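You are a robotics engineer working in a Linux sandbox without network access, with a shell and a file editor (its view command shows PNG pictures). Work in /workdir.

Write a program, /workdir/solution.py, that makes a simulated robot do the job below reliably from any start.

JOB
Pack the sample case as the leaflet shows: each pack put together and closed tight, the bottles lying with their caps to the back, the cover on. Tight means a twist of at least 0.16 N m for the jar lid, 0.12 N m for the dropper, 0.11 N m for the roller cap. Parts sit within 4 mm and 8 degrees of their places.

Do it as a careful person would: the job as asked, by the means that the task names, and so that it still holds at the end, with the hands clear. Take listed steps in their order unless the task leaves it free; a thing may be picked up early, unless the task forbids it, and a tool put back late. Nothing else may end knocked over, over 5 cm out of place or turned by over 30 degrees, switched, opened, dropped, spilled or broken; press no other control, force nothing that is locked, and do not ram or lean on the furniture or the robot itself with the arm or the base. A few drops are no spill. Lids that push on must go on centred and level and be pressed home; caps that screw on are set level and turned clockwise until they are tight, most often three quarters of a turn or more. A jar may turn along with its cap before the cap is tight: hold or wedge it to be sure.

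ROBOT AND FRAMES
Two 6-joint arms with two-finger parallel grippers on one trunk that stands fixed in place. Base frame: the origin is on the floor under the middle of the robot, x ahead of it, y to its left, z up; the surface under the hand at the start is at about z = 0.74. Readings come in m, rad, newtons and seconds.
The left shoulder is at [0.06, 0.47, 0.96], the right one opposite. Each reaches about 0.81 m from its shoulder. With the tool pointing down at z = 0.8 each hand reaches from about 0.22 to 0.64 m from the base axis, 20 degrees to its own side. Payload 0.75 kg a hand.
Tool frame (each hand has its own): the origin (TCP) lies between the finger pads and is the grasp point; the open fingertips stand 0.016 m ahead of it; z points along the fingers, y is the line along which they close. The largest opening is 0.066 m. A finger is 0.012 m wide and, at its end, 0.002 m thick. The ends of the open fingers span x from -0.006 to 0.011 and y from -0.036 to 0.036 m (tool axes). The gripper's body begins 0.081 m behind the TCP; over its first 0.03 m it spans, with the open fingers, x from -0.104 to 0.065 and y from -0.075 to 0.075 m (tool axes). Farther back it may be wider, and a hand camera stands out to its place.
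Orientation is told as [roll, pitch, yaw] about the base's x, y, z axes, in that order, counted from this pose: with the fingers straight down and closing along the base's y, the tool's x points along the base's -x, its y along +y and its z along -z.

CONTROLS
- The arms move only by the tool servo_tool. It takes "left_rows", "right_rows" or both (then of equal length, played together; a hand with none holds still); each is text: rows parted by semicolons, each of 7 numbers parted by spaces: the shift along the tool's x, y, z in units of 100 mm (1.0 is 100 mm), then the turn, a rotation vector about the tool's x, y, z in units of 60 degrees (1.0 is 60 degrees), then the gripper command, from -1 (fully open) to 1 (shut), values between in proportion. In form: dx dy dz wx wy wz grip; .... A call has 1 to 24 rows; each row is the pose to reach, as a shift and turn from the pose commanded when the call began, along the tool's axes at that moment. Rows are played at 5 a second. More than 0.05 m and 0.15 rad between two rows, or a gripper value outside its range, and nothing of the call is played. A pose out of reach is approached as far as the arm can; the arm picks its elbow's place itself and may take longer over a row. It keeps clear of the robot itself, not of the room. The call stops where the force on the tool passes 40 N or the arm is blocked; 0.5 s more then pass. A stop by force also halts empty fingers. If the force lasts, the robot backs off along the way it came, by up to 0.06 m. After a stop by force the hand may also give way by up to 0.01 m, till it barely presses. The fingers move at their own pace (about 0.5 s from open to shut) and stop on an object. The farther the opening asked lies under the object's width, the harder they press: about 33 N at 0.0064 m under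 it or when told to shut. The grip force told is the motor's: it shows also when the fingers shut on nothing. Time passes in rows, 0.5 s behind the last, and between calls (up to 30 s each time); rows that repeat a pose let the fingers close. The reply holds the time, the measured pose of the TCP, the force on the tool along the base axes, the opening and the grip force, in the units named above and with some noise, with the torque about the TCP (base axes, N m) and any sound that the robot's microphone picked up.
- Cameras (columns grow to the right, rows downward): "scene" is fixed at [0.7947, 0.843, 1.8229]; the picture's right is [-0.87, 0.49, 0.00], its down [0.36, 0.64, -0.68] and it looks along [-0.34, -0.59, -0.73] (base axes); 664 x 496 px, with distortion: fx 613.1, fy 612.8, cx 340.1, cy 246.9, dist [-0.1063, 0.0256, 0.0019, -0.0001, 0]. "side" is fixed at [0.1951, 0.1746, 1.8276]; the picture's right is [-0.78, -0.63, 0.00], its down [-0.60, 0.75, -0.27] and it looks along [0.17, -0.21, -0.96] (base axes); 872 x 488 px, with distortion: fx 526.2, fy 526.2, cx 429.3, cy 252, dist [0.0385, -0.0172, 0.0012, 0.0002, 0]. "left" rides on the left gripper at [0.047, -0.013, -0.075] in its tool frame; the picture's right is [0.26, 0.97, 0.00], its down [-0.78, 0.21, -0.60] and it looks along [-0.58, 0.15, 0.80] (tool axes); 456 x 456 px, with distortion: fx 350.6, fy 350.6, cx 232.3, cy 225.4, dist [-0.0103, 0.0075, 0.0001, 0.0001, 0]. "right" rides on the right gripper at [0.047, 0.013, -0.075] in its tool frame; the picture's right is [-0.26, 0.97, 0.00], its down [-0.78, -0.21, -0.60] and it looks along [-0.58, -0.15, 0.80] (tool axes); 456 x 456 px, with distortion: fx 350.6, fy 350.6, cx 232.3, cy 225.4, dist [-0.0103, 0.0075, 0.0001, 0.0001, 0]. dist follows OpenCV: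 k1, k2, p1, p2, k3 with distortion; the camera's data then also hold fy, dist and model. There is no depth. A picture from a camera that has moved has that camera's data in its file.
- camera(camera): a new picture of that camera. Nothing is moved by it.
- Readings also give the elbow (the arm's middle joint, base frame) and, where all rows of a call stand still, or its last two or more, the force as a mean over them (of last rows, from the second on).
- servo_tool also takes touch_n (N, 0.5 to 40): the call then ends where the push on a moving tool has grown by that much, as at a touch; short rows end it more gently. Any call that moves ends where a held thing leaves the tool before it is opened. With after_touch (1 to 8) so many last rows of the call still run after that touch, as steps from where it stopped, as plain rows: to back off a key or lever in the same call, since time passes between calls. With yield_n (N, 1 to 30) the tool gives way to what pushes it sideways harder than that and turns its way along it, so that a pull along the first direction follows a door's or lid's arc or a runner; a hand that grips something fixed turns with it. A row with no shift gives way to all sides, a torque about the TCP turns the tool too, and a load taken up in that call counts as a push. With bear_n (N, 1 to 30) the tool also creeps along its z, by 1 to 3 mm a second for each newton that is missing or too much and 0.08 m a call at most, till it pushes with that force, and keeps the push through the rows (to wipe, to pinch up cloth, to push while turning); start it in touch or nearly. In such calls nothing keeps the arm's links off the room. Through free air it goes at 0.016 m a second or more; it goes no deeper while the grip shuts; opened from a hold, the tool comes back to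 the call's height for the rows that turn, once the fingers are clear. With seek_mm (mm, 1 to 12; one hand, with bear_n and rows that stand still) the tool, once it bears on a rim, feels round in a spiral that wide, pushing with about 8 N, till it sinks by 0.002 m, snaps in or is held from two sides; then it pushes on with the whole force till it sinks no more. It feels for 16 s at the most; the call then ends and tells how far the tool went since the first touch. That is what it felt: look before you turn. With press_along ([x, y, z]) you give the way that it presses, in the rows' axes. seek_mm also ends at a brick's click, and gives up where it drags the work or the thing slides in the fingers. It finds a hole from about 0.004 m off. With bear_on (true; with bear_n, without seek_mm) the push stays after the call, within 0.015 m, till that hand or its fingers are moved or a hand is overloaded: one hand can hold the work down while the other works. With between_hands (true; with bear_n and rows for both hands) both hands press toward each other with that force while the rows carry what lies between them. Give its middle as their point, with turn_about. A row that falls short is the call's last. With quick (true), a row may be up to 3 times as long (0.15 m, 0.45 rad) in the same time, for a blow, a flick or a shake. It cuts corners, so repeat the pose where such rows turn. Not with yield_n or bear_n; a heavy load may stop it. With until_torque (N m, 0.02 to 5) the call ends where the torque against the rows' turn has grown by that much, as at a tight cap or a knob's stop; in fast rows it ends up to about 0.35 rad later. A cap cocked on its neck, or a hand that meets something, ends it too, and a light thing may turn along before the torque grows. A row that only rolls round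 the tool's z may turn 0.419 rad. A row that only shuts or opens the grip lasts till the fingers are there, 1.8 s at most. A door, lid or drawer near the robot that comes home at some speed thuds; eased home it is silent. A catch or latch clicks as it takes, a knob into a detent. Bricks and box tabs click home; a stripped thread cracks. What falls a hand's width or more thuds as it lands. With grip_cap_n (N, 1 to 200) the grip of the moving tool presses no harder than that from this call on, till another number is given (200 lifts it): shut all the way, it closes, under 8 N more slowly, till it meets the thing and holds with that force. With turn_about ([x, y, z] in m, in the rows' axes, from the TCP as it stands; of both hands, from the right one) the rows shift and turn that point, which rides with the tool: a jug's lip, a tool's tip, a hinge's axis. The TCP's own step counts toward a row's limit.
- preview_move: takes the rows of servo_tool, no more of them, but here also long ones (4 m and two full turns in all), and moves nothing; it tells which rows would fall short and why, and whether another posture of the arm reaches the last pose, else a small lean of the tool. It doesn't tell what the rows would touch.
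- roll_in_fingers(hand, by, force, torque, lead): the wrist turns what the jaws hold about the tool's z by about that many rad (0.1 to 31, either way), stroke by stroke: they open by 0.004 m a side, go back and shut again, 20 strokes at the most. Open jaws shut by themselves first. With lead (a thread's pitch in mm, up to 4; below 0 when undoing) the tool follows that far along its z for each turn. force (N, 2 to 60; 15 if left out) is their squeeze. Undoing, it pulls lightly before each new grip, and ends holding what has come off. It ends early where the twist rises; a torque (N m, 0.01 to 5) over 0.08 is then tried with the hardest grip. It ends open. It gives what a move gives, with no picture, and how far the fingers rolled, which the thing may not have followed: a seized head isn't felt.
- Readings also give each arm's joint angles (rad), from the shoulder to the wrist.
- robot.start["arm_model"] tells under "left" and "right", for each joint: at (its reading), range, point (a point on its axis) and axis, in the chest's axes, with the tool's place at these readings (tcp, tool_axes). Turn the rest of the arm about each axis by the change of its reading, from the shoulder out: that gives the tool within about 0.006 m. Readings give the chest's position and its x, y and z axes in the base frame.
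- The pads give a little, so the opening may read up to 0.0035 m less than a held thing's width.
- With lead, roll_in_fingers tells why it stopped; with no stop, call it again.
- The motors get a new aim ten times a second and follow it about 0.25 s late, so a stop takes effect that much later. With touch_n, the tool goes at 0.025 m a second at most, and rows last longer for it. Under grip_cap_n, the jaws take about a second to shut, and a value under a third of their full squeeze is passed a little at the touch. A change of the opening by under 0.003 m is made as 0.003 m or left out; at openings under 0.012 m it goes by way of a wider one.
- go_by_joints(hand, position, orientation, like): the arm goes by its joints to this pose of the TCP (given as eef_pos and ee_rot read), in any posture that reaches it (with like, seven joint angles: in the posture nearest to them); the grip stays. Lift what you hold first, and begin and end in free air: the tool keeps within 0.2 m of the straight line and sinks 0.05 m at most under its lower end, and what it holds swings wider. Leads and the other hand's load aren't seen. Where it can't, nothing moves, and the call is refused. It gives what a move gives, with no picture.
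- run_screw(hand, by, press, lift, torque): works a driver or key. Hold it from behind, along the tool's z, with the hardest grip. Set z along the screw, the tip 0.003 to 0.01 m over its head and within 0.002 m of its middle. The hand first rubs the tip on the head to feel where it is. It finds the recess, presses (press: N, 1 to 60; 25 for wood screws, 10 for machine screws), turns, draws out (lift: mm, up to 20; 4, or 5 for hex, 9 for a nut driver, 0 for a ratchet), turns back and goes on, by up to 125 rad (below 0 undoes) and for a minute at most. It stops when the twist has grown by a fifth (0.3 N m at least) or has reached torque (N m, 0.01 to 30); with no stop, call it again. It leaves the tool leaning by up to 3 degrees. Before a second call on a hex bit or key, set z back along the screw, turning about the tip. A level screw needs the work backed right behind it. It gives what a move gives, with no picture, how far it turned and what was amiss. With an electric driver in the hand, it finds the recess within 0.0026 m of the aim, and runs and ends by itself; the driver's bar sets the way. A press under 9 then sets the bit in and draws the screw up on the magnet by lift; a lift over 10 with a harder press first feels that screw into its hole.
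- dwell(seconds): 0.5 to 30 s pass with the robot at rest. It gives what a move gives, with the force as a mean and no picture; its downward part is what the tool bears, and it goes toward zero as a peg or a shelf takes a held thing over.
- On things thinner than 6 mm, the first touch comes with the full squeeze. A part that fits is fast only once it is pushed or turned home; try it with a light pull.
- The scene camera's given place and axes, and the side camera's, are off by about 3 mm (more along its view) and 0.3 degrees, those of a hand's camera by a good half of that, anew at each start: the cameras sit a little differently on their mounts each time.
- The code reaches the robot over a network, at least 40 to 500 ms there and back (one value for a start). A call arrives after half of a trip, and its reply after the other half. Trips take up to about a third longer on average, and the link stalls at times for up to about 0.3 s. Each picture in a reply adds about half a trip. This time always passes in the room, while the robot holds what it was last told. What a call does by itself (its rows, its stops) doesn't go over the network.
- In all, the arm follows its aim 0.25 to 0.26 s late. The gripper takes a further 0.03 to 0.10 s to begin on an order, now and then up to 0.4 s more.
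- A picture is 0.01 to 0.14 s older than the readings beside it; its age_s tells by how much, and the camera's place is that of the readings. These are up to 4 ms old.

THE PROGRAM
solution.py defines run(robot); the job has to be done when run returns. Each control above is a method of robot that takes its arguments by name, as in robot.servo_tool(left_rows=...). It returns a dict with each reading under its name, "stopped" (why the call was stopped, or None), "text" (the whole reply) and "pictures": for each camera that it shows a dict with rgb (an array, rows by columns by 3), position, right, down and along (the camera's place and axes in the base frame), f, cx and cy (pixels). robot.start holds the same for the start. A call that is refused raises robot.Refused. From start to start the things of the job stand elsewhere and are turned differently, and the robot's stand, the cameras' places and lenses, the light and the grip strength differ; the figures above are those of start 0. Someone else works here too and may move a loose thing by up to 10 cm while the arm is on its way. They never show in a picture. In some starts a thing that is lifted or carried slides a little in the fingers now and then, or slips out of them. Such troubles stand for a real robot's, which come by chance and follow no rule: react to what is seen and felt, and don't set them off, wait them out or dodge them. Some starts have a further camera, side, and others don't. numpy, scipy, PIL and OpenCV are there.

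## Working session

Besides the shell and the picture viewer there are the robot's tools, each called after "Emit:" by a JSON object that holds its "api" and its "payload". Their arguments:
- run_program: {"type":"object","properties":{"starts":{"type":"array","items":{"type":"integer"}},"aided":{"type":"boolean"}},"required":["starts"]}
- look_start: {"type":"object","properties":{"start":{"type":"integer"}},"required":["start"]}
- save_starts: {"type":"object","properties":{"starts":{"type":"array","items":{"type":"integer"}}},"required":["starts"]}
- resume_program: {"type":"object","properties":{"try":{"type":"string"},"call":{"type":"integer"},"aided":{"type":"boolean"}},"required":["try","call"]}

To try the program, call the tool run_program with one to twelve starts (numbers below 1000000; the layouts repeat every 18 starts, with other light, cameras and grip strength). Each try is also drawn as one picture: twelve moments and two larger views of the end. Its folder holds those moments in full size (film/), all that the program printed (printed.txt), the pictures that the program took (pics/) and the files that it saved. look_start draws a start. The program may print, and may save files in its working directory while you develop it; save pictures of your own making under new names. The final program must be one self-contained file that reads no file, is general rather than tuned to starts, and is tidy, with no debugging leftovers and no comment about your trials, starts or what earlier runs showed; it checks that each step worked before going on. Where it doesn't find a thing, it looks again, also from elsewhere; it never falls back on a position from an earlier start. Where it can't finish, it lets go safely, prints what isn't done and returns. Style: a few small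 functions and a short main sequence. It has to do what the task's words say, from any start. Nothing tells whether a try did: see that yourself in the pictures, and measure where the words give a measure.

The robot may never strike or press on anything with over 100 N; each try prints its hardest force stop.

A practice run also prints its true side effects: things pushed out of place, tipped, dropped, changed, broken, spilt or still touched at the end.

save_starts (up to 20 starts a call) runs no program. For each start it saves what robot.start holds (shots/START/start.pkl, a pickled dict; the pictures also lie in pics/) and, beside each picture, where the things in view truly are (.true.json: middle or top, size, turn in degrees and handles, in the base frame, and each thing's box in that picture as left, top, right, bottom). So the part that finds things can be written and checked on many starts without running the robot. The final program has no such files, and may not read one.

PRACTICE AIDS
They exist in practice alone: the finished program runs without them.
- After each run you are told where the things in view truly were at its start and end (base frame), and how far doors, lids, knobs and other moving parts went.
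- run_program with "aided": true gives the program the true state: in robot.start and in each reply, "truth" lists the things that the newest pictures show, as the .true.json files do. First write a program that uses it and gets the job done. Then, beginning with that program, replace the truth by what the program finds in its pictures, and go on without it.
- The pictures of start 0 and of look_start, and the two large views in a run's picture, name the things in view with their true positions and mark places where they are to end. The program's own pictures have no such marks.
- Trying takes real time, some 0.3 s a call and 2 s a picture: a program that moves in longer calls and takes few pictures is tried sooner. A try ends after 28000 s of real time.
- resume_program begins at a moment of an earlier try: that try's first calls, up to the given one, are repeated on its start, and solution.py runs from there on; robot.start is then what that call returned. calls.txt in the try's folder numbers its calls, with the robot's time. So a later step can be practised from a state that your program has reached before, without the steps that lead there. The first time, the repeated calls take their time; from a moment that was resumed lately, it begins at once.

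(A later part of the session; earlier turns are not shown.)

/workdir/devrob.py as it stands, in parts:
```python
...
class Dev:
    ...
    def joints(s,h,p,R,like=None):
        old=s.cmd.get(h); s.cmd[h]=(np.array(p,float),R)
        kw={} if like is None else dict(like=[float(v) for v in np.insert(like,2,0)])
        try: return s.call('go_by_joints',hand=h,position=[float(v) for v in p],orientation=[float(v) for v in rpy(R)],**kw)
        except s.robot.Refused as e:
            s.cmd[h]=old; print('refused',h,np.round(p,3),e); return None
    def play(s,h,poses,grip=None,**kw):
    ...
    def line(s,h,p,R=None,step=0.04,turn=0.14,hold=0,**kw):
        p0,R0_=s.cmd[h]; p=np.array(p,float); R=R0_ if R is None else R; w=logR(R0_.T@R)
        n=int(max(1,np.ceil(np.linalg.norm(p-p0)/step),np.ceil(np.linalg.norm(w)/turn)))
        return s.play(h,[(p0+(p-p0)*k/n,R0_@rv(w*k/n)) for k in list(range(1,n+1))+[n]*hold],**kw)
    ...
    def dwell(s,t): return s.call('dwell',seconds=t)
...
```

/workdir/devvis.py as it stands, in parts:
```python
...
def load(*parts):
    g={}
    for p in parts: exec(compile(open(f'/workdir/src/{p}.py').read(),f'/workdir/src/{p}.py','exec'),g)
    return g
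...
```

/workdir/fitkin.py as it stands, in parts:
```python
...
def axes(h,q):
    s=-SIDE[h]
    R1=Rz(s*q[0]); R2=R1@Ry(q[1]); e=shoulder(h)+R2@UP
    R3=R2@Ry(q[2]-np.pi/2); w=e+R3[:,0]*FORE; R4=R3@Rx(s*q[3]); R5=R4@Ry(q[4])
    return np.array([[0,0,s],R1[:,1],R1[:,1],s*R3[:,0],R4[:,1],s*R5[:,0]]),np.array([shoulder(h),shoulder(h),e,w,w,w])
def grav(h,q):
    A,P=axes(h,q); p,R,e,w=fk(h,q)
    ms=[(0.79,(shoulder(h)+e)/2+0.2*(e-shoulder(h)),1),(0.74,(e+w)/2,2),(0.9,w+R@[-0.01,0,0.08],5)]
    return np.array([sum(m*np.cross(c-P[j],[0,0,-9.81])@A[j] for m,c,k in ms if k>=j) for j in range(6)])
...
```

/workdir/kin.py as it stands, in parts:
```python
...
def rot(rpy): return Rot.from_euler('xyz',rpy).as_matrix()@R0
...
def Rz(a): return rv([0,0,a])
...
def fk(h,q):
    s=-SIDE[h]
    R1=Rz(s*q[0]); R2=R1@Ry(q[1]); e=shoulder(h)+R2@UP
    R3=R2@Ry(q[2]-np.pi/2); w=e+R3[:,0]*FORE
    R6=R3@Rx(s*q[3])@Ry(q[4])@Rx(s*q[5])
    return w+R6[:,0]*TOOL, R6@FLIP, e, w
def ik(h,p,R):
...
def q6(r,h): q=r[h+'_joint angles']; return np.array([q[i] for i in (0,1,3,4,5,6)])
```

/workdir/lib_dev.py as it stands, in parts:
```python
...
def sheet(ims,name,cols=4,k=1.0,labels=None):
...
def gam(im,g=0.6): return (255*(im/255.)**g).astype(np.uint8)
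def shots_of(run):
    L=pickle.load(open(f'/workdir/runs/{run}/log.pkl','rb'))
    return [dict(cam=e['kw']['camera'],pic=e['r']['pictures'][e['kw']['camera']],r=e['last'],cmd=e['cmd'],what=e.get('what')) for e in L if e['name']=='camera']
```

View /workdir/view/a.png

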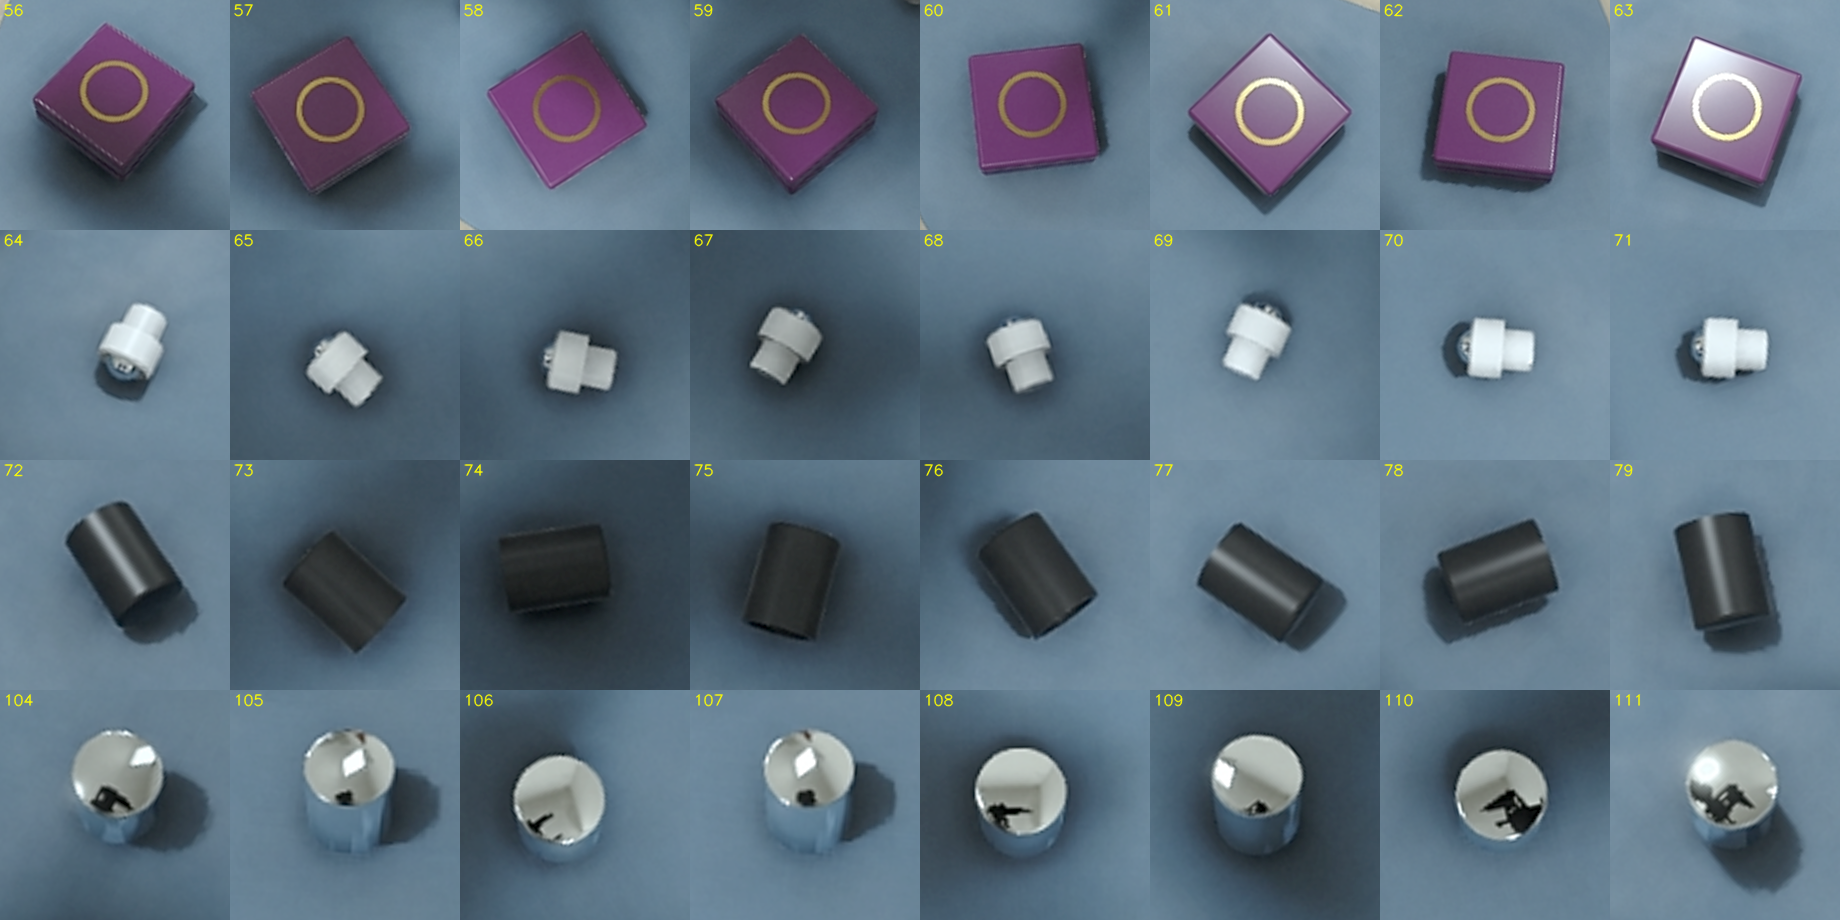

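View /workdir/view/b.png

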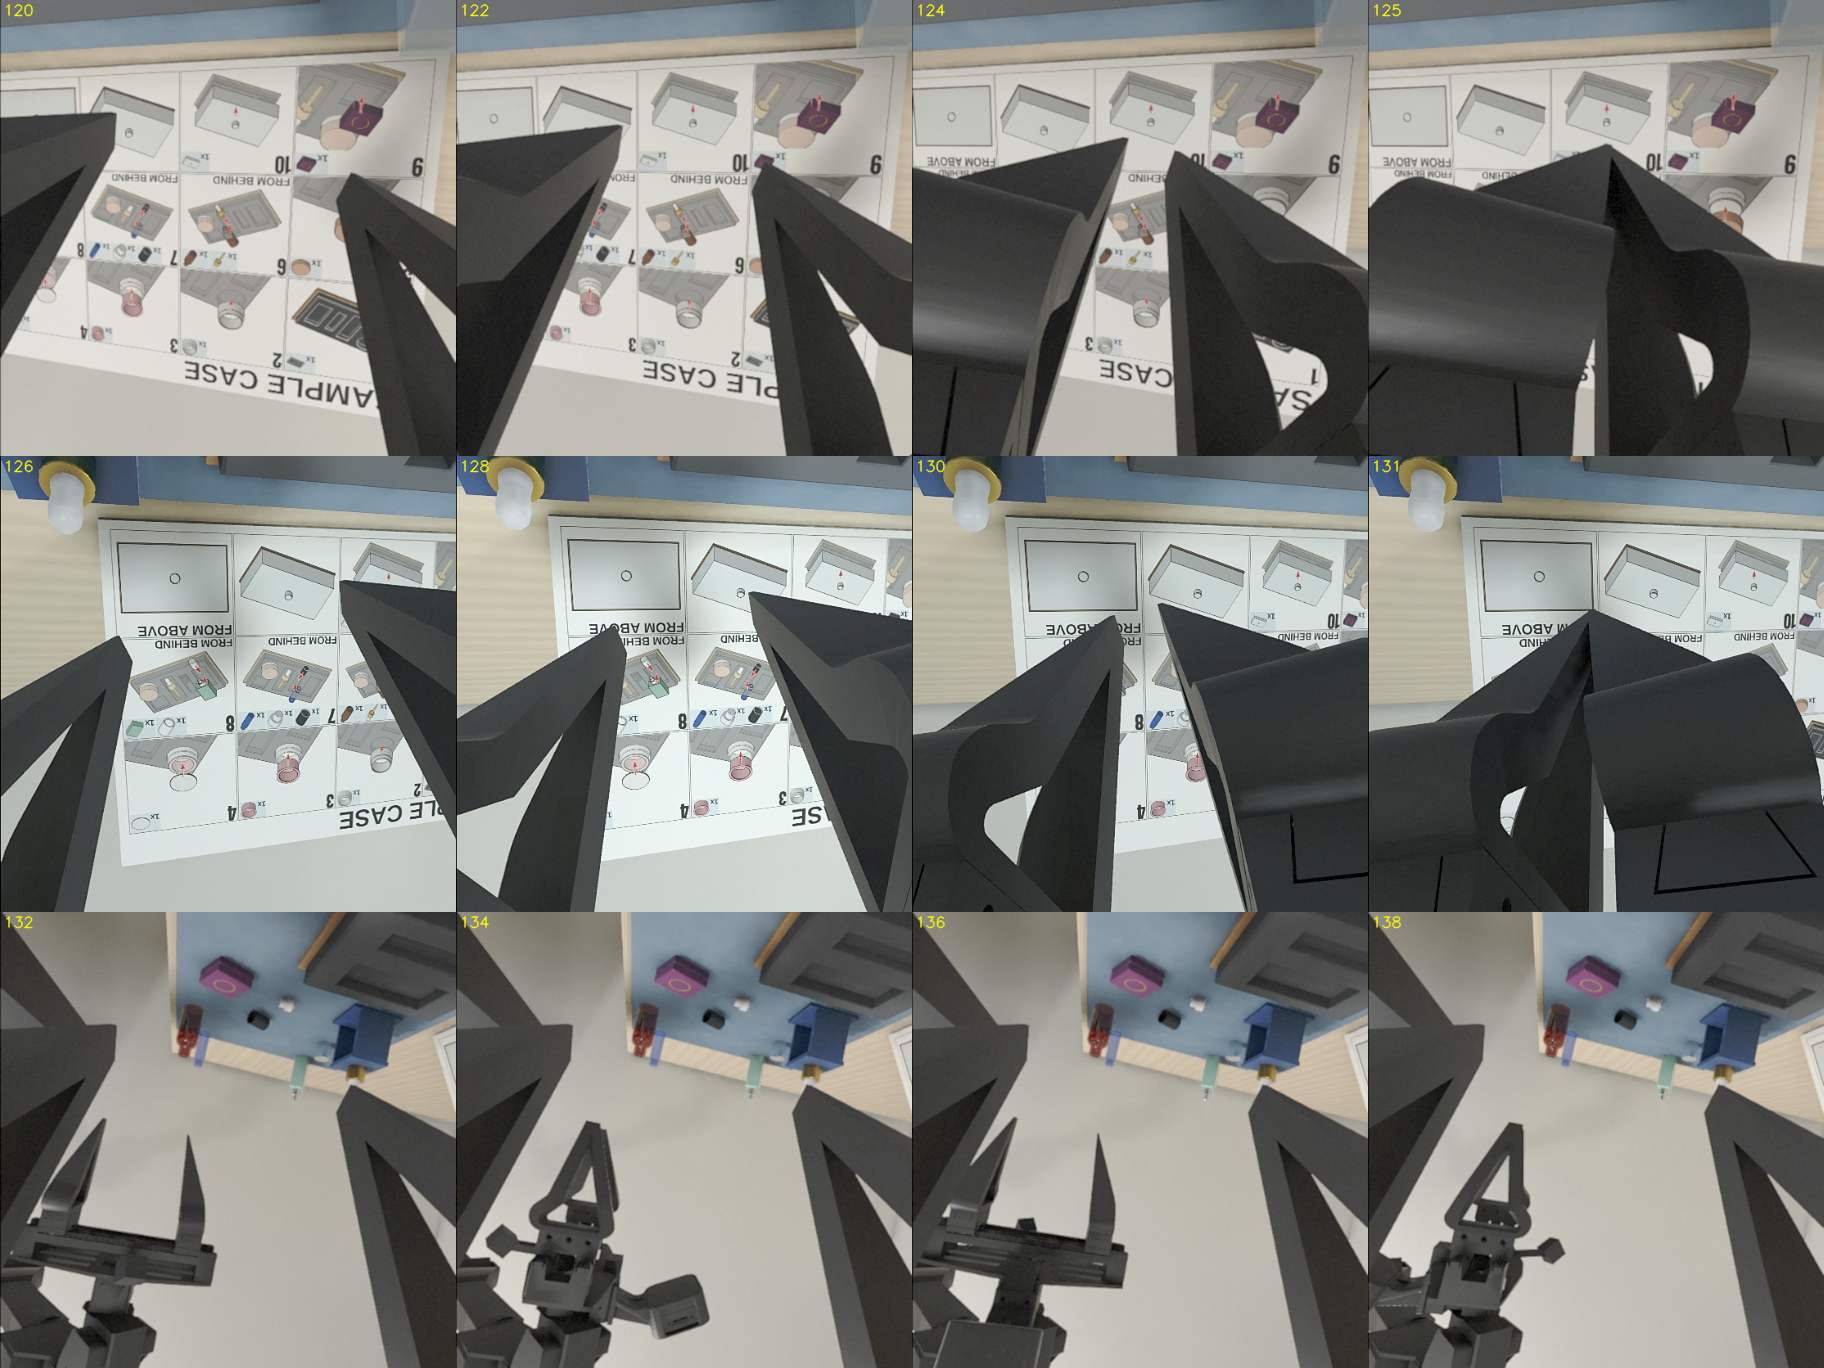

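```bash
cd /workdir; cat > t6.py <<'E'
from lib_dev import *
from fitkin import *
np.set_printoptions(suppress=True,linewidth=200)
for run in ('004_start0','004_start9','005_start0'):
  L=pickle.load(open(f'runs/{run}/log.pkl','rb'))
  for h in SIDE:
    D=[]
    for a,e in zip(L,L[1:]):
        if e['name']=='dwell' and a['name']=='go_by_joints' and a['kw']['hand']==h:
            r=e['r']; q0=q6(r,h); q=min(ik(h,r[h+'_eef_pos'],rot(r[h+'_ee_rot'])),key=lambda b:np.abs(b-q0).sum()); qc=min(ik(h,*e['cmd'][h]),key=lambda b:np.abs(b-q).sum())
            A,P=axes(h,q); p=fk(h,q)[0]; F=np.array(r.get(h+'_mean force',r[h+'_force'])); M=np.array(r[h+'_wrist_torque'])
            tau=np.cross(A,p-P)@F+A@M
            D.append((q0-qc,tau,grav(h,q),q-q0))
    d,tau,g,e=map(np.array,zip(*D))
    print(run,h,len(d),'q-q0 rms',e.std(0).round(4))
    for j in range(6):
        A=np.c_[d[:,j],g[:,j],np.ones(len(d))]; c=np.linalg.lstsq(A,tau[:,j],rcond=None)[0]
        print('  j',j,'kp,g,c',c.round(3),'res',(tau[:,j]-A@c).std().round(3),'tau pct',np.percentile(tau[:,j],[5,25,50,75,95]).round(2),'d',(np.percentile(d[:,j],[5,25,50,75,95])*1000).round(1))
print(L[5]['r']['text'])
E
python3 t6.py
```

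```text
004_start0 left 45 q-q0 rms [0.0006 0.001  0.0016 0.0011 0.0013 0.001 ]
  j 0 kp,g,c [92.271  0.    -0.023] res 0.912 tau pct [-1.47 -0.72 -0.22  0.54  1.33] d [-3.8 -2.4 -0.8  1.7  3.5]
  j 1 kp,g,c [-21.369   0.136   0.038] res 0.837 tau pct [-0.84  0.1   0.61  1.29  1.99] d [ 4.9  8.3 14.4 41.7 48. ]
  j 2 kp,g,c [321.181   2.894 -12.464] res 1.953 tau pct [-3.29 -2.87 -1.34  3.53  4.03] d [-3.8 -0.2  3.3 11.  19.4]
  j 3 kp,g,c [13.267 -0.238 -0.005] res 0.172 tau pct [-0.31 -0.1   0.02  0.11  0.28] d [-10.2  -6.2  -1.1   3.4   6.1]
  j 4 kp,g,c [-131.697   -1.479    0.555] res 2.354 tau pct [-2.58 -1.95 -0.21  2.97  3.44] d [-9.  -3.4  0.3  2.9  8.2]
  j 5 kp,g,c [ 2.857 -0.562  0.002] res 0.029 tau pct [-0.07 -0.03  0.    0.02  0.05] d [-8.4 -2.5 -0.1  2.5  7.3]
004_start0 right 46 q-q0 rms [0.0006 0.0009 0.0017 0.0013 0.0013 0.0011]
  j 0 kp,g,c [16.666  0.    -0.014] res 0.797 tau pct [-1.31 -0.51 -0.04  0.54  1.38] d [-3.4 -2.4 -0.2  2.5  3.7]
  j 1 kp,g,c [-17.454   0.188  -0.538] res 0.744 tau pct [-0.42 -0.1   0.42  1.36  1.9 ] d [ 5.5  8.7 31.  44.3 49. ]
  j 2 kp,g,c [325.077   2.824 -12.638] res 2.151 tau pct [-3.46 -2.9  -0.8   3.39  3.93] d [-2.4  0.3  3.7  9.9 15.1]
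  j 3 kp,g,c [5.25  0.097 0.019] res 0.172 tau pct [-0.3  -0.11  0.02  0.15  0.27] d [-6.7 -4.  -0.8  1.4  9.4]
  j 4 kp,g,c [-30.128   1.076  -0.113] res 2.414 tau pct [-2.91 -2.2  -0.7   2.59  3.23] d [-5.7 -1.2  0.7  4.1  7.8]
  j 5 kp,g,c [ 4.441 -0.451  0.012] res 0.035 tau pct [-0.07 -0.02  0.02  0.03  0.06] d [-5.3 -3.5 -1.7  2.4  5.9]
004_start9 left 45 q-q0 rms [0.0007 0.001  0.0014 0.0012 0.0015 0.0012]
  j 0 kp,g,c [28.439  0.    -0.07 ] res 0.738 tau pct [-1.15 -0.59  0.03  0.44  1.12] d [-3.6 -2.  -0.6  2.4  3.6]
  j 1 kp,g,c [-14.626   0.221  -0.618] res 0.548 tau pct [-0.09  0.07  0.64  1.44  2.09] d [ 4.   6.4 17.7 42.3 47.3]
  j 2 kp,g,c [405.636   1.457  -7.703] res 1.528 tau pct [-3.26 -2.78  1.34  3.33  4.15] d [-2.4  1.1  7.5 12.9 15.4]
  j 3 kp,g,c [15.744  0.001  0.012] res 0.181 tau pct [-0.34 -0.09  0.02  0.16  0.25] d [-7.2 -3.3 -0.7  2.2  8. ]
  j 4 kp,g,c [-197.222    0.924    0.12 ] res 2.135 tau pct [-2.5  -2.07  1.29  2.45  3.46] d [-8.7 -4.5 -1.2  3.4  6.1]
  j 5 kp,g,c [ 4.788  0.266 -0.003] res 0.037 tau pct [-0.08 -0.04  0.    0.03  0.05] d [-7.6 -4.5 -0.8  3.   6.3]
004_start9 right 46 q-q0 rms [0.0007 0.0013 0.0022 0.0014 0.0018 0.0012]
  j 0 kp,g,c [80.619  0.     0.192] res 0.781 tau pct [-0.78 -0.29  0.06  0.47  2.12] d [-3.8 -2.6  0.   2.9  4.2]
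  j 1 kp,g,c [-3.503  0.111 -0.377] res 0.988 tau pct [-1.71 -0.05  0.45  1.16  1.91] d [ 5.2  7.7 13.2 40.2 46.4]
  j 2 kp,g,c [325.676   1.873  -8.694] res 1.717 tau pct [-3.25 -2.53 -1.3   2.95  3.56] d [-2.8 -0.3  4.1 11.  14.4]
  j 3 kp,g,c [ 3.428 -0.006 -0.031] res 0.148 tau pct [-0.24 -0.14 -0.06  0.09  0.19] d [-7.8 -4.8 -0.7  2.5  7.1]
  j 4 kp,g,c [-223.806    4.366   -0.266] res 1.901 tau pct [-2.56 -1.77 -0.39  2.22  3.3 ] d [-8.  -4.5  0.6  4.8  7.7]
  j 5 kp,g,c [ 3.791 -0.855  0.012] res 0.028 tau pct [-0.04 -0.02  0.    0.02  0.05] d [-6.3 -3.2 -1.2  1.8  5.9]
005_start0 left 48 q-q0 rms [0.0007 0.001  0.0013 0.0015 0.0013 0.0014]
  j 0 kp,g,c [103.643   0.     -0.13 ] res 0.832 tau pct [-1.51 -0.69  0.11  0.58  1.13] d [-2.7 -1.2  0.9  2.3  3.6]
  j 1 kp,g,c [-8.449  0.021  0.472] res 0.517 tau pct [-0.43  0.17  0.46  0.81  1.23] d [ 1.2  5.1  8.9 39.8 46.2]
  j 2 kp,g,c [262.35    0.166  -2.357] res 1.446 tau pct [-3.23 -2.4  -0.01  2.71  3.43] d [-2.6 -0.5  6.8 12.7 21.9]
  j 3 kp,g,c [-13.166   0.297  -0.045] res 0.202 tau pct [-0.37 -0.18 -0.02  0.17  0.25] d [-6.7 -3.6 -1.4  1.6  4.9]
  j 4 kp,g,c [-241.795    3.643    0.001] res 1.557 tau pct [-2.58 -1.8   0.47  1.82  2.83] d [-9.9 -4.9 -1.1  2.4  7.3]
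  j 5 kp,g,c [ 5.833  0.368 -0.002] res 0.033 tau pct [-0.07 -0.04 -0.01  0.02  0.06] d [-7.  -4.1 -2.2  1.   7.2]
005_start0 right 79 q-q0 rms [0.0007 0.0009 0.0013 0.0017 0.0013 0.0016]
  j 0 kp,g,c [30.365  0.    -0.146] res 0.82 tau pct [-1.32 -0.7  -0.21  0.43  1.31] d [-4.3 -2.9 -1.7  2.1  4. ]
  j 1 kp,g,c [-3.331  0.104 -0.306] res 0.63 tau pct [-0.94  0.09  0.43  0.77  1.39] d [ 3.8  6.5 10.5 37.4 46. ]
  j 2 kp,g,c [323.88    0.121  -2.118] res 1.382 tau pct [-3.08 -2.33  1.13  2.85  3.57] d [-2.8  0.3  8.4 11.6 16.9]
  j 3 kp,g,c [-10.37    0.063  -0.009] res 0.234 tau pct [-0.41 -0.19 -0.01  0.16  0.32] d [-6.2 -2.4  1.1  3.6  6.8]
  j 4 kp,g,c [-237.298    0.677    0.12 ] res 1.463 tau pct [-2.4  -1.59  0.99  1.78  2.55] d [-7.8 -3.9 -0.5  2.4  6.4]
  j 5 kp,g,c [ 4.194 -0.281  0.001] res 0.034 tau pct [-0.08 -0.04 -0.01  0.01  0.04] d [-8.2 -5.9 -3.7 -1.2  4. ]
time_s: 9.9
left_eef_pos: [0.5029, 0.1129, 0.9503]
left_ee_rot: [0.296, 0.75, -3.016]
left_force: [7.0, -9.3, -1.2]
left_wrist_torque: [0.12, 0.1, 0.17]
left_opening: 0.0661
left_grip_force: 0.0
left_joint angles: [0.799, 0.384, 0.0, 1.621, -0.75, 0.532, -1.792]
left_elbow: [0.1769, 0.3498, 1.2161]
right_eef_pos: [0.3015, -0.359, 1.0432]
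right_ee_rot: [-0.012, 0.024, -0.002]
right_force: [5.1, 3.5, 2.0]
right_wrist_torque: [-0.05, -0.01, -0.01]
right_opening: 0.0661
right_grip_force: 0.1
right_joint angles: [0.431, -0.288, 0.0, 1.93, 0.0, 1.525, 0.431]
right_elbow: [0.0348, -0.4821, 1.2651]
chest position: [-0.0001, 0.0, 0.9601]
chest axes: [[1.0, 0.0, 0.0], [0.0, 1.0, 0.0], [0.0, 0.0, 1.0]]
```

```bash
cd /workdir; cp solution.py collect1.py; cat > solution.py <<'E'
import sys; sys.path.insert(0,'/workdir')
from devrob import *
def run(robot):
    d=Dev(robot); rng=np.random.default_rng(2); h='right'; out=[]
    def rec(tag,qc):
        r=d.r; q0=q6(r,h); q=min(ik(h,r[h+'_eef_pos'],rot(r[h+'_ee_rot'])),key=lambda b:np.abs(b-q0).sum())
        out.append((tag,r['time_s'],qc.copy(),q,q0,r[h+'_force'],r[h+'_wrist_torque']))
    d.joints('left',[0.3,0.36,1.05],rot([0,0,0]))
    for n,(p,R) in enumerate((([0.42,-0.25,0.92],rot([0,0,0])),([0.42,-0.05,1.02],Rz(1.57)@rot([0,-1.3,0])))):
        q0=min(ik(h,p,R),key=lambda a:abs(a[3])); d.joints(h,p,R,q0); rec((n,'arrive'),q0)
        for t in (.5,.5,1,3): d.dwell(t); rec((n,'arrive'),q0)
        amp=np.array([12,32,20,20,20,20])*1e-3
        for s in np.r_[np.arange(1,9),np.arange(7,-9,-1),np.arange(-7,9)]/8:
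            q=q0+amp*s; d.play(h,[fk(h,q)[:2]]*2); rec((n,'ramp'),q)
        for k in range(25):
            q=q0+amp*rng.normal(0,1.5,6).clip(-2,2); d.line(h,*fk(h,q)[:2]); rec((n,'jump'),q)
            for t in (.5,.5): d.dwell(t); rec((n,'wait'),q)
    pickle.dump(out,open('servo.pkl','wb'))
E
```

```text
(no output)
```

Emit:
{"api": "run_program", "payload": {"starts": [0,9]}}

```text
start 0: the program ran to its end; ended at 294 s after 241 calls; force stops 0; side effects: none; picture: runs/006_start0/film.png
truly, at the start (base frame, m): cream jar middle [0.368, 0.353, 0.766], turned -46.0 degrees; inner cup middle [0.39, 0.081, 0.764], turned 134.0 degrees; jar liner middle [0.412, 0.242, 0.754], turned -90.0 degrees; dropper bottle middle [0.37, -0.296, 0.788], turned -54.0 degrees; roller bottle middle [0.395, -0.395, 0.781], turned 110.0 degrees; perfume bottle middle [0.583, -0.396, 0.791], turned -65.0 degrees; powder compact middle [0.402, -0.164, 0.759], turned 66.0 degrees; case cover middle [0.557, 0.31, 0.787], turned -90.0 degrees; jar lid middle [0.407, 0.16, 0.758], turned -90.0 degrees; dropper middle [0.587, -0.18, 0.809], turned -90.0 degrees; roller insert middle [0.484, -0.187, 0.757], turned -180.0 degrees; roller cap middle [0.463, -0.253, 0.76], turned 151.0 degrees; perfume cap middle [0.582, -0.296, 0.763], turned 172.0 degrees; kitting board middle [0.502, 0.02, 0.745], turned -90.0 degrees; sample case middle [0.547, 0.02, 0.763], turned -90.0 degrees; dropper hanger middle [0.587, -0.18, 0.782], turned -90.0 degrees
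truly, at the end (base frame, m): cream jar middle [0.368, 0.353, 0.766], turned -46.0 degrees; inner cup middle [0.39, 0.081, 0.764], turned 134.0 degrees; jar liner middle [0.412, 0.242, 0.754], turned -90.0 degrees; dropper bottle middle [0.37, -0.296, 0.788], turned -54.0 degrees; perfume bottle middle [0.583, -0.396, 0.791], turned -65.0 degrees; powder compact middle [0.402, -0.164, 0.759], turned 66.0 degrees; case cover middle [0.557, 0.31, 0.787], turned -90.0 degrees; jar lid middle [0.407, 0.16, 0.758], turned -90.0 degrees; dropper middle [0.587, -0.18, 0.809], turned -90.0 degrees; roller insert middle [0.484, -0.187, 0.757], turned -180.0 degrees; roller cap middle [0.463, -0.253, 0.76], turned 151.0 degrees; perfume cap middle [0.582, -0.296, 0.763], turned 172.0 degrees; kitting board middle [0.502, 0.02, 0.745], turned -90.0 degrees; sample case middle [0.547, 0.02, 0.763], turned -90.0 degrees; dropper hanger middle [0.587, -0.18, 0.782], turned -90.0 degrees; sample case leaflet middle [0.78, 0.026, 0.873], turned -89.0 degrees

start 9: the program ran to its end; ended at 267 s after 241 calls; force stops 0; side effects: none; picture: runs/006_start9/film.png
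truly, at the start (base frame, m): cream jar middle [0.297, 0.413, 0.766], turned -32.0 degrees; inner cup middle [0.513, 0.192, 0.764], turned 48.0 degrees; jar liner middle [0.289, 0.138, 0.754], turned -60.0 degrees; dropper bottle middle [0.392, -0.149, 0.788], turned 37.0 degrees; roller bottle middle [0.264, -0.253, 0.781], turned 116.0 degrees; perfume bottle middle [0.311, -0.074, 0.791], turned 41.0 degrees; powder compact middle [0.287, -0.409, 0.759], turned -12.0 degrees; case cover middle [0.455, 0.382, 0.787], turned 88.0 degrees; jar lid middle [0.297, 0.037, 0.758], turned 128.0 degrees; dropper middle [0.487, -0.18, 0.809], turned -90.0 degrees; roller insert middle [0.516, -0.368, 0.757], turned 38.0 degrees; roller cap middle [0.344, -0.417, 0.76], turned 4.0 degrees; perfume cap middle [0.453, -0.401, 0.763], turned 29.0 degrees; dropper hanger middle [0.487, -0.18, 0.782], turned -90.0 degrees; kitting board middle [0.402, 0.02, 0.745], turned -90.0 degrees; sample case middle [0.447, 0.02, 0.763], turned -90.0 degrees
truly, at the end (base frame, m): cream jar middle [0.297, 0.413, 0.766], turned -32.0 degrees; inner cup middle [0.513, 0.192, 0.764], turned 48.0 degrees; jar liner middle [0.289, 0.138, 0.754], turned -60.0 degrees; dropper bottle middle [0.392, -0.149, 0.788], turned 37.0 degrees; roller bottle middle [0.264, -0.253, 0.781], turned 116.0 degrees; perfume bottle middle [0.311, -0.074, 0.791], turned 41.0 degrees; powder compact middle [0.287, -0.409, 0.759], turned -12.0 degrees; case cover middle [0.455, 0.382, 0.787], turned 88.0 degrees; jar lid middle [0.297, 0.037, 0.758], turned 128.0 degrees; dropper middle [0.487, -0.18, 0.809], turned -90.0 degrees; roller insert middle [0.516, -0.368, 0.757], turned 38.0 degrees; roller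 cap middle [0.344, -0.417, 0.76], turned 4.0 degrees; perfume cap middle [0.453, -0.401, 0.763], turned 29.0 degrees; sample case middle [0.447, 0.02, 0.763], turned -90.0 degrees; dropper hanger middle [0.487, -0.18, 0.782], turned -90.0 degrees; kitting board middle [0.402, 0.02, 0.745], turned -90.0 degrees
```

```bash
cd /workdir; python3 -c "import matplotlib; print(matplotlib.__version__)"; cat > t7.py <<'E'
import pickle,numpy as np
np.set_printoptions(suppress=True,linewidth=200)
O=pickle.load(open('runs/006_start0/servo.pkl','rb'))
q0=O[0][2]
for tag,t,qc,q,qj,F,M in O[:75]:
    print(tag[1][:4],'%.1f'%t,((qc-q0)*1000).round(0).astype(int),((q-qc)*1000).round(1),F)
E
python3 t7.py
```

```text
arri 3.3 [0 0 0 0 0 0] [ 4.2 -0.1  1.7 -0.7  1.2  2.5] [1.0, 1.2, 3.0]
arri 4.6 [0 0 0 0 0 0] [ 2.4  5.6  2.3 -0.6  0.7  2.6] [-4.4, -1.6, 0.6]
arri 5.9 [0 0 0 0 0 0] [ 2.1  5.8  2.3 -0.6  0.4  2.3] [-4.5, -1.8, 0.8]
arri 7.6 [0 0 0 0 0 0] [1.4 6.9 1.4 0.5 2.  1.2] [-4.5, -1.9, 0.0]
arri 11.3 [0 0 0 0 0 0] [ 2.   7.7  1.  -1.4  2.7  2.5] [-3.2, -1.3, 0.2]
ramp 12.5 [1 4 2 2 2 2] [ 0.4  3.3  2.3 -3.3 -2.4 -0.3] [-0.7, -0.6, 2.2]
ramp 13.7 [3 8 5 5 5 5] [-0.9  4.7 -1.5 -0.7 -1.3 -2.6] [-0.2, 0.1, 1.8]
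ramp 14.9 [ 4 12  8  8  8  7] [-2.6  3.9  0.7  1.9 -4.  -6.3] [2.2, 1.5, 3.1]
ramp 16.0 [ 6 16 10 10 10 10] [-1.6  5.8 -0.1 -1.7 -2.9 -4. ] [-1.4, 0.1, 1.0]
ramp 17.2 [ 7 20 12 12 12 12] [-2.2  4.3 -0.5 -0.7 -4.9 -5. ] [0.4, -0.6, 3.3]
ramp 18.4 [ 9 24 15 15 15 15] [-3.8  5.5 -1.5 -0.3 -0.5 -7. ] [-0.6, -1.5, 2.5]
ramp 19.6 [10 28 18 18 18 17] [-2.4  4.3  1.3 -2.6 -2.6  0.1] [2.2, 0.9, 3.1]
ramp 20.8 [12 32 20 20 20 20] [-3.8  5.5 -1.3  1.1 -3.2 -3.7] [0.4, 0.6, 2.9]
ramp 21.9 [10 28 18 18 18 17] [-2.2  9.2  4.4  3.3 -2.2 -1.1] [0.4, 1.2, 1.7]
ramp 23.1 [ 9 24 15 15 15 15] [-1.  14.1  5.   0.   1.  -1.8] [0.5, 0.4, 0.3]
ramp 24.2 [ 7 20 12 12 12 12] [ 0.1 17.5  8.6  1.4 -2.3  0.8] [0.0, 0.1, 0.2]
ramp 25.4 [ 6 16 10 10 10 10] [ 2.2 21.8 10.2  1.   0.2  5. ] [-3.9, -2.0, -1.8]
ramp 26.5 [ 4 12  8  8  8  7] [ 0.7 26.1  9.9  3.8  2.5  2.5] [-3.8, -2.0, -2.6]
ramp 27.8 [3 8 5 5 5 5] [ 1.9 28.7  9.8  0.9  1.4  2. ] [-2.5, -2.8, -2.8]
ramp 28.9 [1 4 2 2 2 2] [ 2.6 33.   9.7  0.3 -0.3  5. ] [3.3, 2.9, -1.0]
ramp 30.1 [0 0 0 0 0 0] [ 2.2 37.  10.6  3.9  1.8  5.1] [0.7, 1.4, -2.8]
ramp 31.3 [-1 -4 -2 -2 -2 -2] [ 1.3 40.   9.8 -1.9  2.6  0.5] [2.7, 1.2, -3.3]
ramp 32.5 [-3 -8 -5 -5 -5 -5] [ 1.1 40.8 11.2  1.   4.4  0.2] [0.5, 0.3, -4.5]
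ramp 33.6 [ -4 -12  -8  -8  -8  -7] [ 3.3 40.  12.2 -0.1  3.6  6. ] [0.2, 0.7, -4.4]
ramp 34.8 [ -6 -16 -10 -10 -10 -10] [ 5.1 39.  13.6 -1.8  4.   8.5] [1.0, 1.2, -3.9]
ramp 36.0 [ -7 -20 -12 -12 -12 -12] [ 5.5 37.7 14.1 -0.7  4.   3.5] [-0.1, 0.9, -4.1]
ramp 37.2 [ -9 -24 -15 -15 -15 -15] [ 3.5 35.8 16.5 -0.   1.7  1.2] [1.9, 0.6, -3.0]
ramp 38.4 [-10 -28 -18 -18 -18 -17] [ 3.  36.2 16.3 -1.6 -0.   0.4] [2.0, 1.7, -3.5]
ramp 39.5 [-12 -32 -20 -20 -20 -20] [ 2.2 38.1 13.5  2.9  3.  -0.3] [0.6, 0.3, -4.1]
ramp 40.8 [-10 -28 -18 -18 -18 -17] [ 0.1 32.6  9.1 -0.6 -3.6 -3.1] [5.0, 3.6, -2.0]
ramp 42.0 [ -9 -24 -15 -15 -15 -15] [-0.7 28.2  6.4 -3.3 -5.5  3.3] [5.9, 2.0, -1.4]
ramp 43.1 [ -7 -20 -12 -12 -12 -12] [-1.9 23.7  4.6 -3.1 -3.8  2. ] [3.8, 1.3, -0.4]
ramp 44.3 [ -6 -16 -10 -10 -10 -10] [-1.9 19.1  5.4 -4.5 -7.3 -1.5] [6.8, 2.7, 0.9]
ramp 45.4 [ -4 -12  -8  -8  -8  -7] [-2.4 16.2  2.  -1.  -0.4 -3.2] [2.0, -0.8, 0.1]
ramp 46.6 [-3 -8 -5 -5 -5 -5] [-3.3 11.2  1.9 -0.5 -3.8 -6.2] [1.2, -0.1, 1.1]
ramp 47.8 [-1 -4 -2 -2 -2 -2] [-1.8  7.5  2.5 -0.5 -1.7  2.3] [0.9, 0.4, 2.2]
ramp 49.0 [0 0 0 0 0 0] [-2.   4.3  4.3 -2.5 -4.8  3. ] [-0.4, -1.8, 1.7]
ramp 50.1 [1 4 2 2 2 2] [-2.3  2.3  3.1  0.8 -5.7  0.4] [0.8, -0.1, 2.4]
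ramp 51.2 [3 8 5 5 5 5] [-3.2  7.4  5.  -1.5 -4.2 -1.7] [-3.7, -3.1, 0.1]
ramp 52.4 [ 4 12  8  8  8  7] [-2.1  6.7  1.  -2.6 -4.7 -2.1] [-0.5, -0.6, 2.2]
ramp 53.6 [ 6 16 10 10 10 10] [-2.1  3.   3.4 -1.  -6.3 -2.7] [1.5, 0.4, 2.4]
ramp 54.7 [ 7 20 12 12 12 12] [-3.3  5.9  3.6 -1.9  0.7 -3.9] [-3.3, -3.2, 1.8]
ramp 55.8 [ 9 24 15 15 15 15] [-3.5  3.1  4.7 -3.3 -5.  -7.6] [2.4, 1.1, 4.0]
ramp 57.0 [10 28 18 18 18 17] [-3.   2.3  3.3  0.1 -4.2 -1.5] [-1.9, -1.4, 2.3]
ramp 58.2 [12 32 20 20 20 20] [-4.2  3.5  7.6 -0.1 -2.2 -5.1] [-3.6, -2.6, 1.1]
jump 59.1 [  3 -25 -12 -40  40  34] [ 4.2 39.3 13.4  3.6 -4.6 -3.3] [-0.7, 0.1, -5.3]
wait 60.4 [  3 -25 -12 -40  40  34] [ 3.7 38.5 11.3  3.  -2.6 -3.6] [0.3, 0.3, -5.0]
wait 61.6 [  3 -25 -12 -40  40  34] [ 3.3 37.1 11.6  3.5 -4.3 -5.2] [-0.3, 0.2, -5.5]
jump 62.7 [ -6  37   8 -17  29  -9] [ 3.3  7.4 -5.7 -1.2  4.5  4.7] [0.5, 0.7, 3.8]
wait 64.0 [ -6  37   8 -17  29  -9] [ 3.4 10.7 -5.9 -1.4  5.   4.8] [-0.4, 0.6, 3.1]
wait 65.3 [ -6  37   8 -17  29  -9] [ 3.1 10.5 -4.5 -1.4  3.8  4.6] [-0.9, 0.6, 2.0]
jump 66.3 [ -6 -38  14  -3  16 -18] [ 2.6 42.2 -0.5 -1.9  0.2 -1.5] [9.1, 5.7, 0.5]
wait 67.5 [ -6 -38  14  -3  16 -18] [ 2.6 39.3  2.4 -1.6 -3.4 -0.6] [8.4, 5.6, -0.9]
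wait 68.7 [ -6 -38  14  -3  16 -18] [ 2.6 38.7  2.9 -1.6 -3.3 -0.7] [7.8, 6.2, -0.7]
jump 69.7 [  2 -43  25   6  10  12] [-4.4 43.6 -7.3 -2.6  2.6 -6.7] [8.3, 4.6, -1.5]
wait 71.0 [  2 -43  25   6  10  12] [-2.4 42.9 -4.5 -2.8  1.8 -4.7] [8.9, 5.2, -1.0]
wait 72.3 [  2 -43  25   6  10  12] [-2.1 42.3 -3.9 -2.8  1.8 -4.4] [8.4, 5.3, -1.1]
jump 73.5 [-18  38  40 -40 -40 -40] [ 3.5  3.4 -2.9  8.1  6.7  5.1] [1.3, 1.9, 3.5]
wait 74.7 [-18  38  40 -40 -40 -40] [ 3.3  5.8 -1.8  6.7  5.   5.5] [1.3, 1.1, 3.2]
wait 76.0 [-18  38  40 -40 -40 -40] [ 3.   5.8 -0.4  6.7  3.5  5.3] [-0.2, 1.6, 3.0]
jump 76.9 [15  6 32 22  6  9] [-5.  36.1  8.2 -3.  -6.8 -5.2] [5.9, 4.1, -3.1]
wait 78.2 [15  6 32 22  6  9] [-4.3 37.6  5.5  1.  -1.8 -4. ] [5.7, 3.5, -3.3]
wait 79.4 [15  6 32 22  6  9] [-3.9 37.   5.7  1.  -1.5 -3.6] [5.3, 3.3, -3.4]
jump 80.4 [ -3  42 -34 -13   7  40] [ 2.7 -0.6 25.4  3.5 -5.5 -4.2] [-7.8, -3.9, -1.5]
wait 81.7 [ -3  42 -34 -13   7  40] [ 1.8 -0.1 20.2  3.5 -4.4 -5.1] [-8.3, -4.6, -0.7]
wait 83.0 [ -3  42 -34 -13   7  40] [ 1.4  0.5 18.8  3.4 -3.7 -5.4] [-6.9, -4.5, -0.3]
jump 84.0 [-14 -52 -17  29  -7  40] [ 2.8 36.8  6.8 -2.1  3.3 -3.5] [7.8, 5.4, -1.0]
wait 85.3 [-14 -52 -17  29  -7  40] [ 2.5 34.5  8.5 -1.9  2.4 -1.9] [7.4, 5.6, -0.2]
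wait 86.6 [-14 -52 -17  29  -7  40] [ 2.5 34.1  9.3 -1.9  1.9 -2. ] [7.4, 5.6, -0.9]
jump 87.7 [-24  54  31 -40   5  36] [-1.6 -3.3  6.7  3.3 -7.1 -3. ] [0.7, 1.4, 2.1]
wait 89.0 [-24  54  31 -40   5  36] [-1.9 -0.3  8.3  1.8 -6.2 -3.9] [0.8, -0.2, 1.9]
wait 90.2 [-24  54  31 -40   5  36] [-2.  -0.7  9.9  1.8 -7.5 -4. ] [0.3, 0.3, 1.9]
jump 91.2 [  2  48  40   8  -8 -23] [-8.3  5.9  6.8 -2.1 -3.1 -1.8] [2.9, 0.5, 3.0]
wait 92.5 [  2  48  40   8  -8 -23] [-7.7  6.3  8.6  0.9 -4.5 -2.4] [1.3, -0.2, 3.2]
wait 93.8 [  2  48  40   8  -8 -23] [-7.4  6.3  9.8  0.8 -5.6 -4.1] [1.0, 1.2, 2.3]Traceback (most recent call last):
  File "<string>", line 1, in <module>
    import matplotlib; print(matplotlib.__version__)
    ^^^^^^^^^^^^^^^^^
ModuleNotFoundError: No module named 'matplotlib'
```

```bash
cd /workdir; cat > t8.py <<'E'
from lib_dev import *
S=shots_of('005_start0')
for i in range(120,132): print(i,S[i]['r'][S[i]['cam']+'_opening'],end='; ')
sheet([gam(S[i]['pic']['rgb'],.45) for i in (126,128,129,131)],'a',2,2)
E
python3 t8.py
```

```text
120 0.0661; 121 0.0528; 122 0.0399; 123 0.0259; 124 0.0129; 125 0.0; 126 0.0661; 127 0.0528; 128 0.0399; 129 0.0259; 130 0.0129; 131 0.0; 
```

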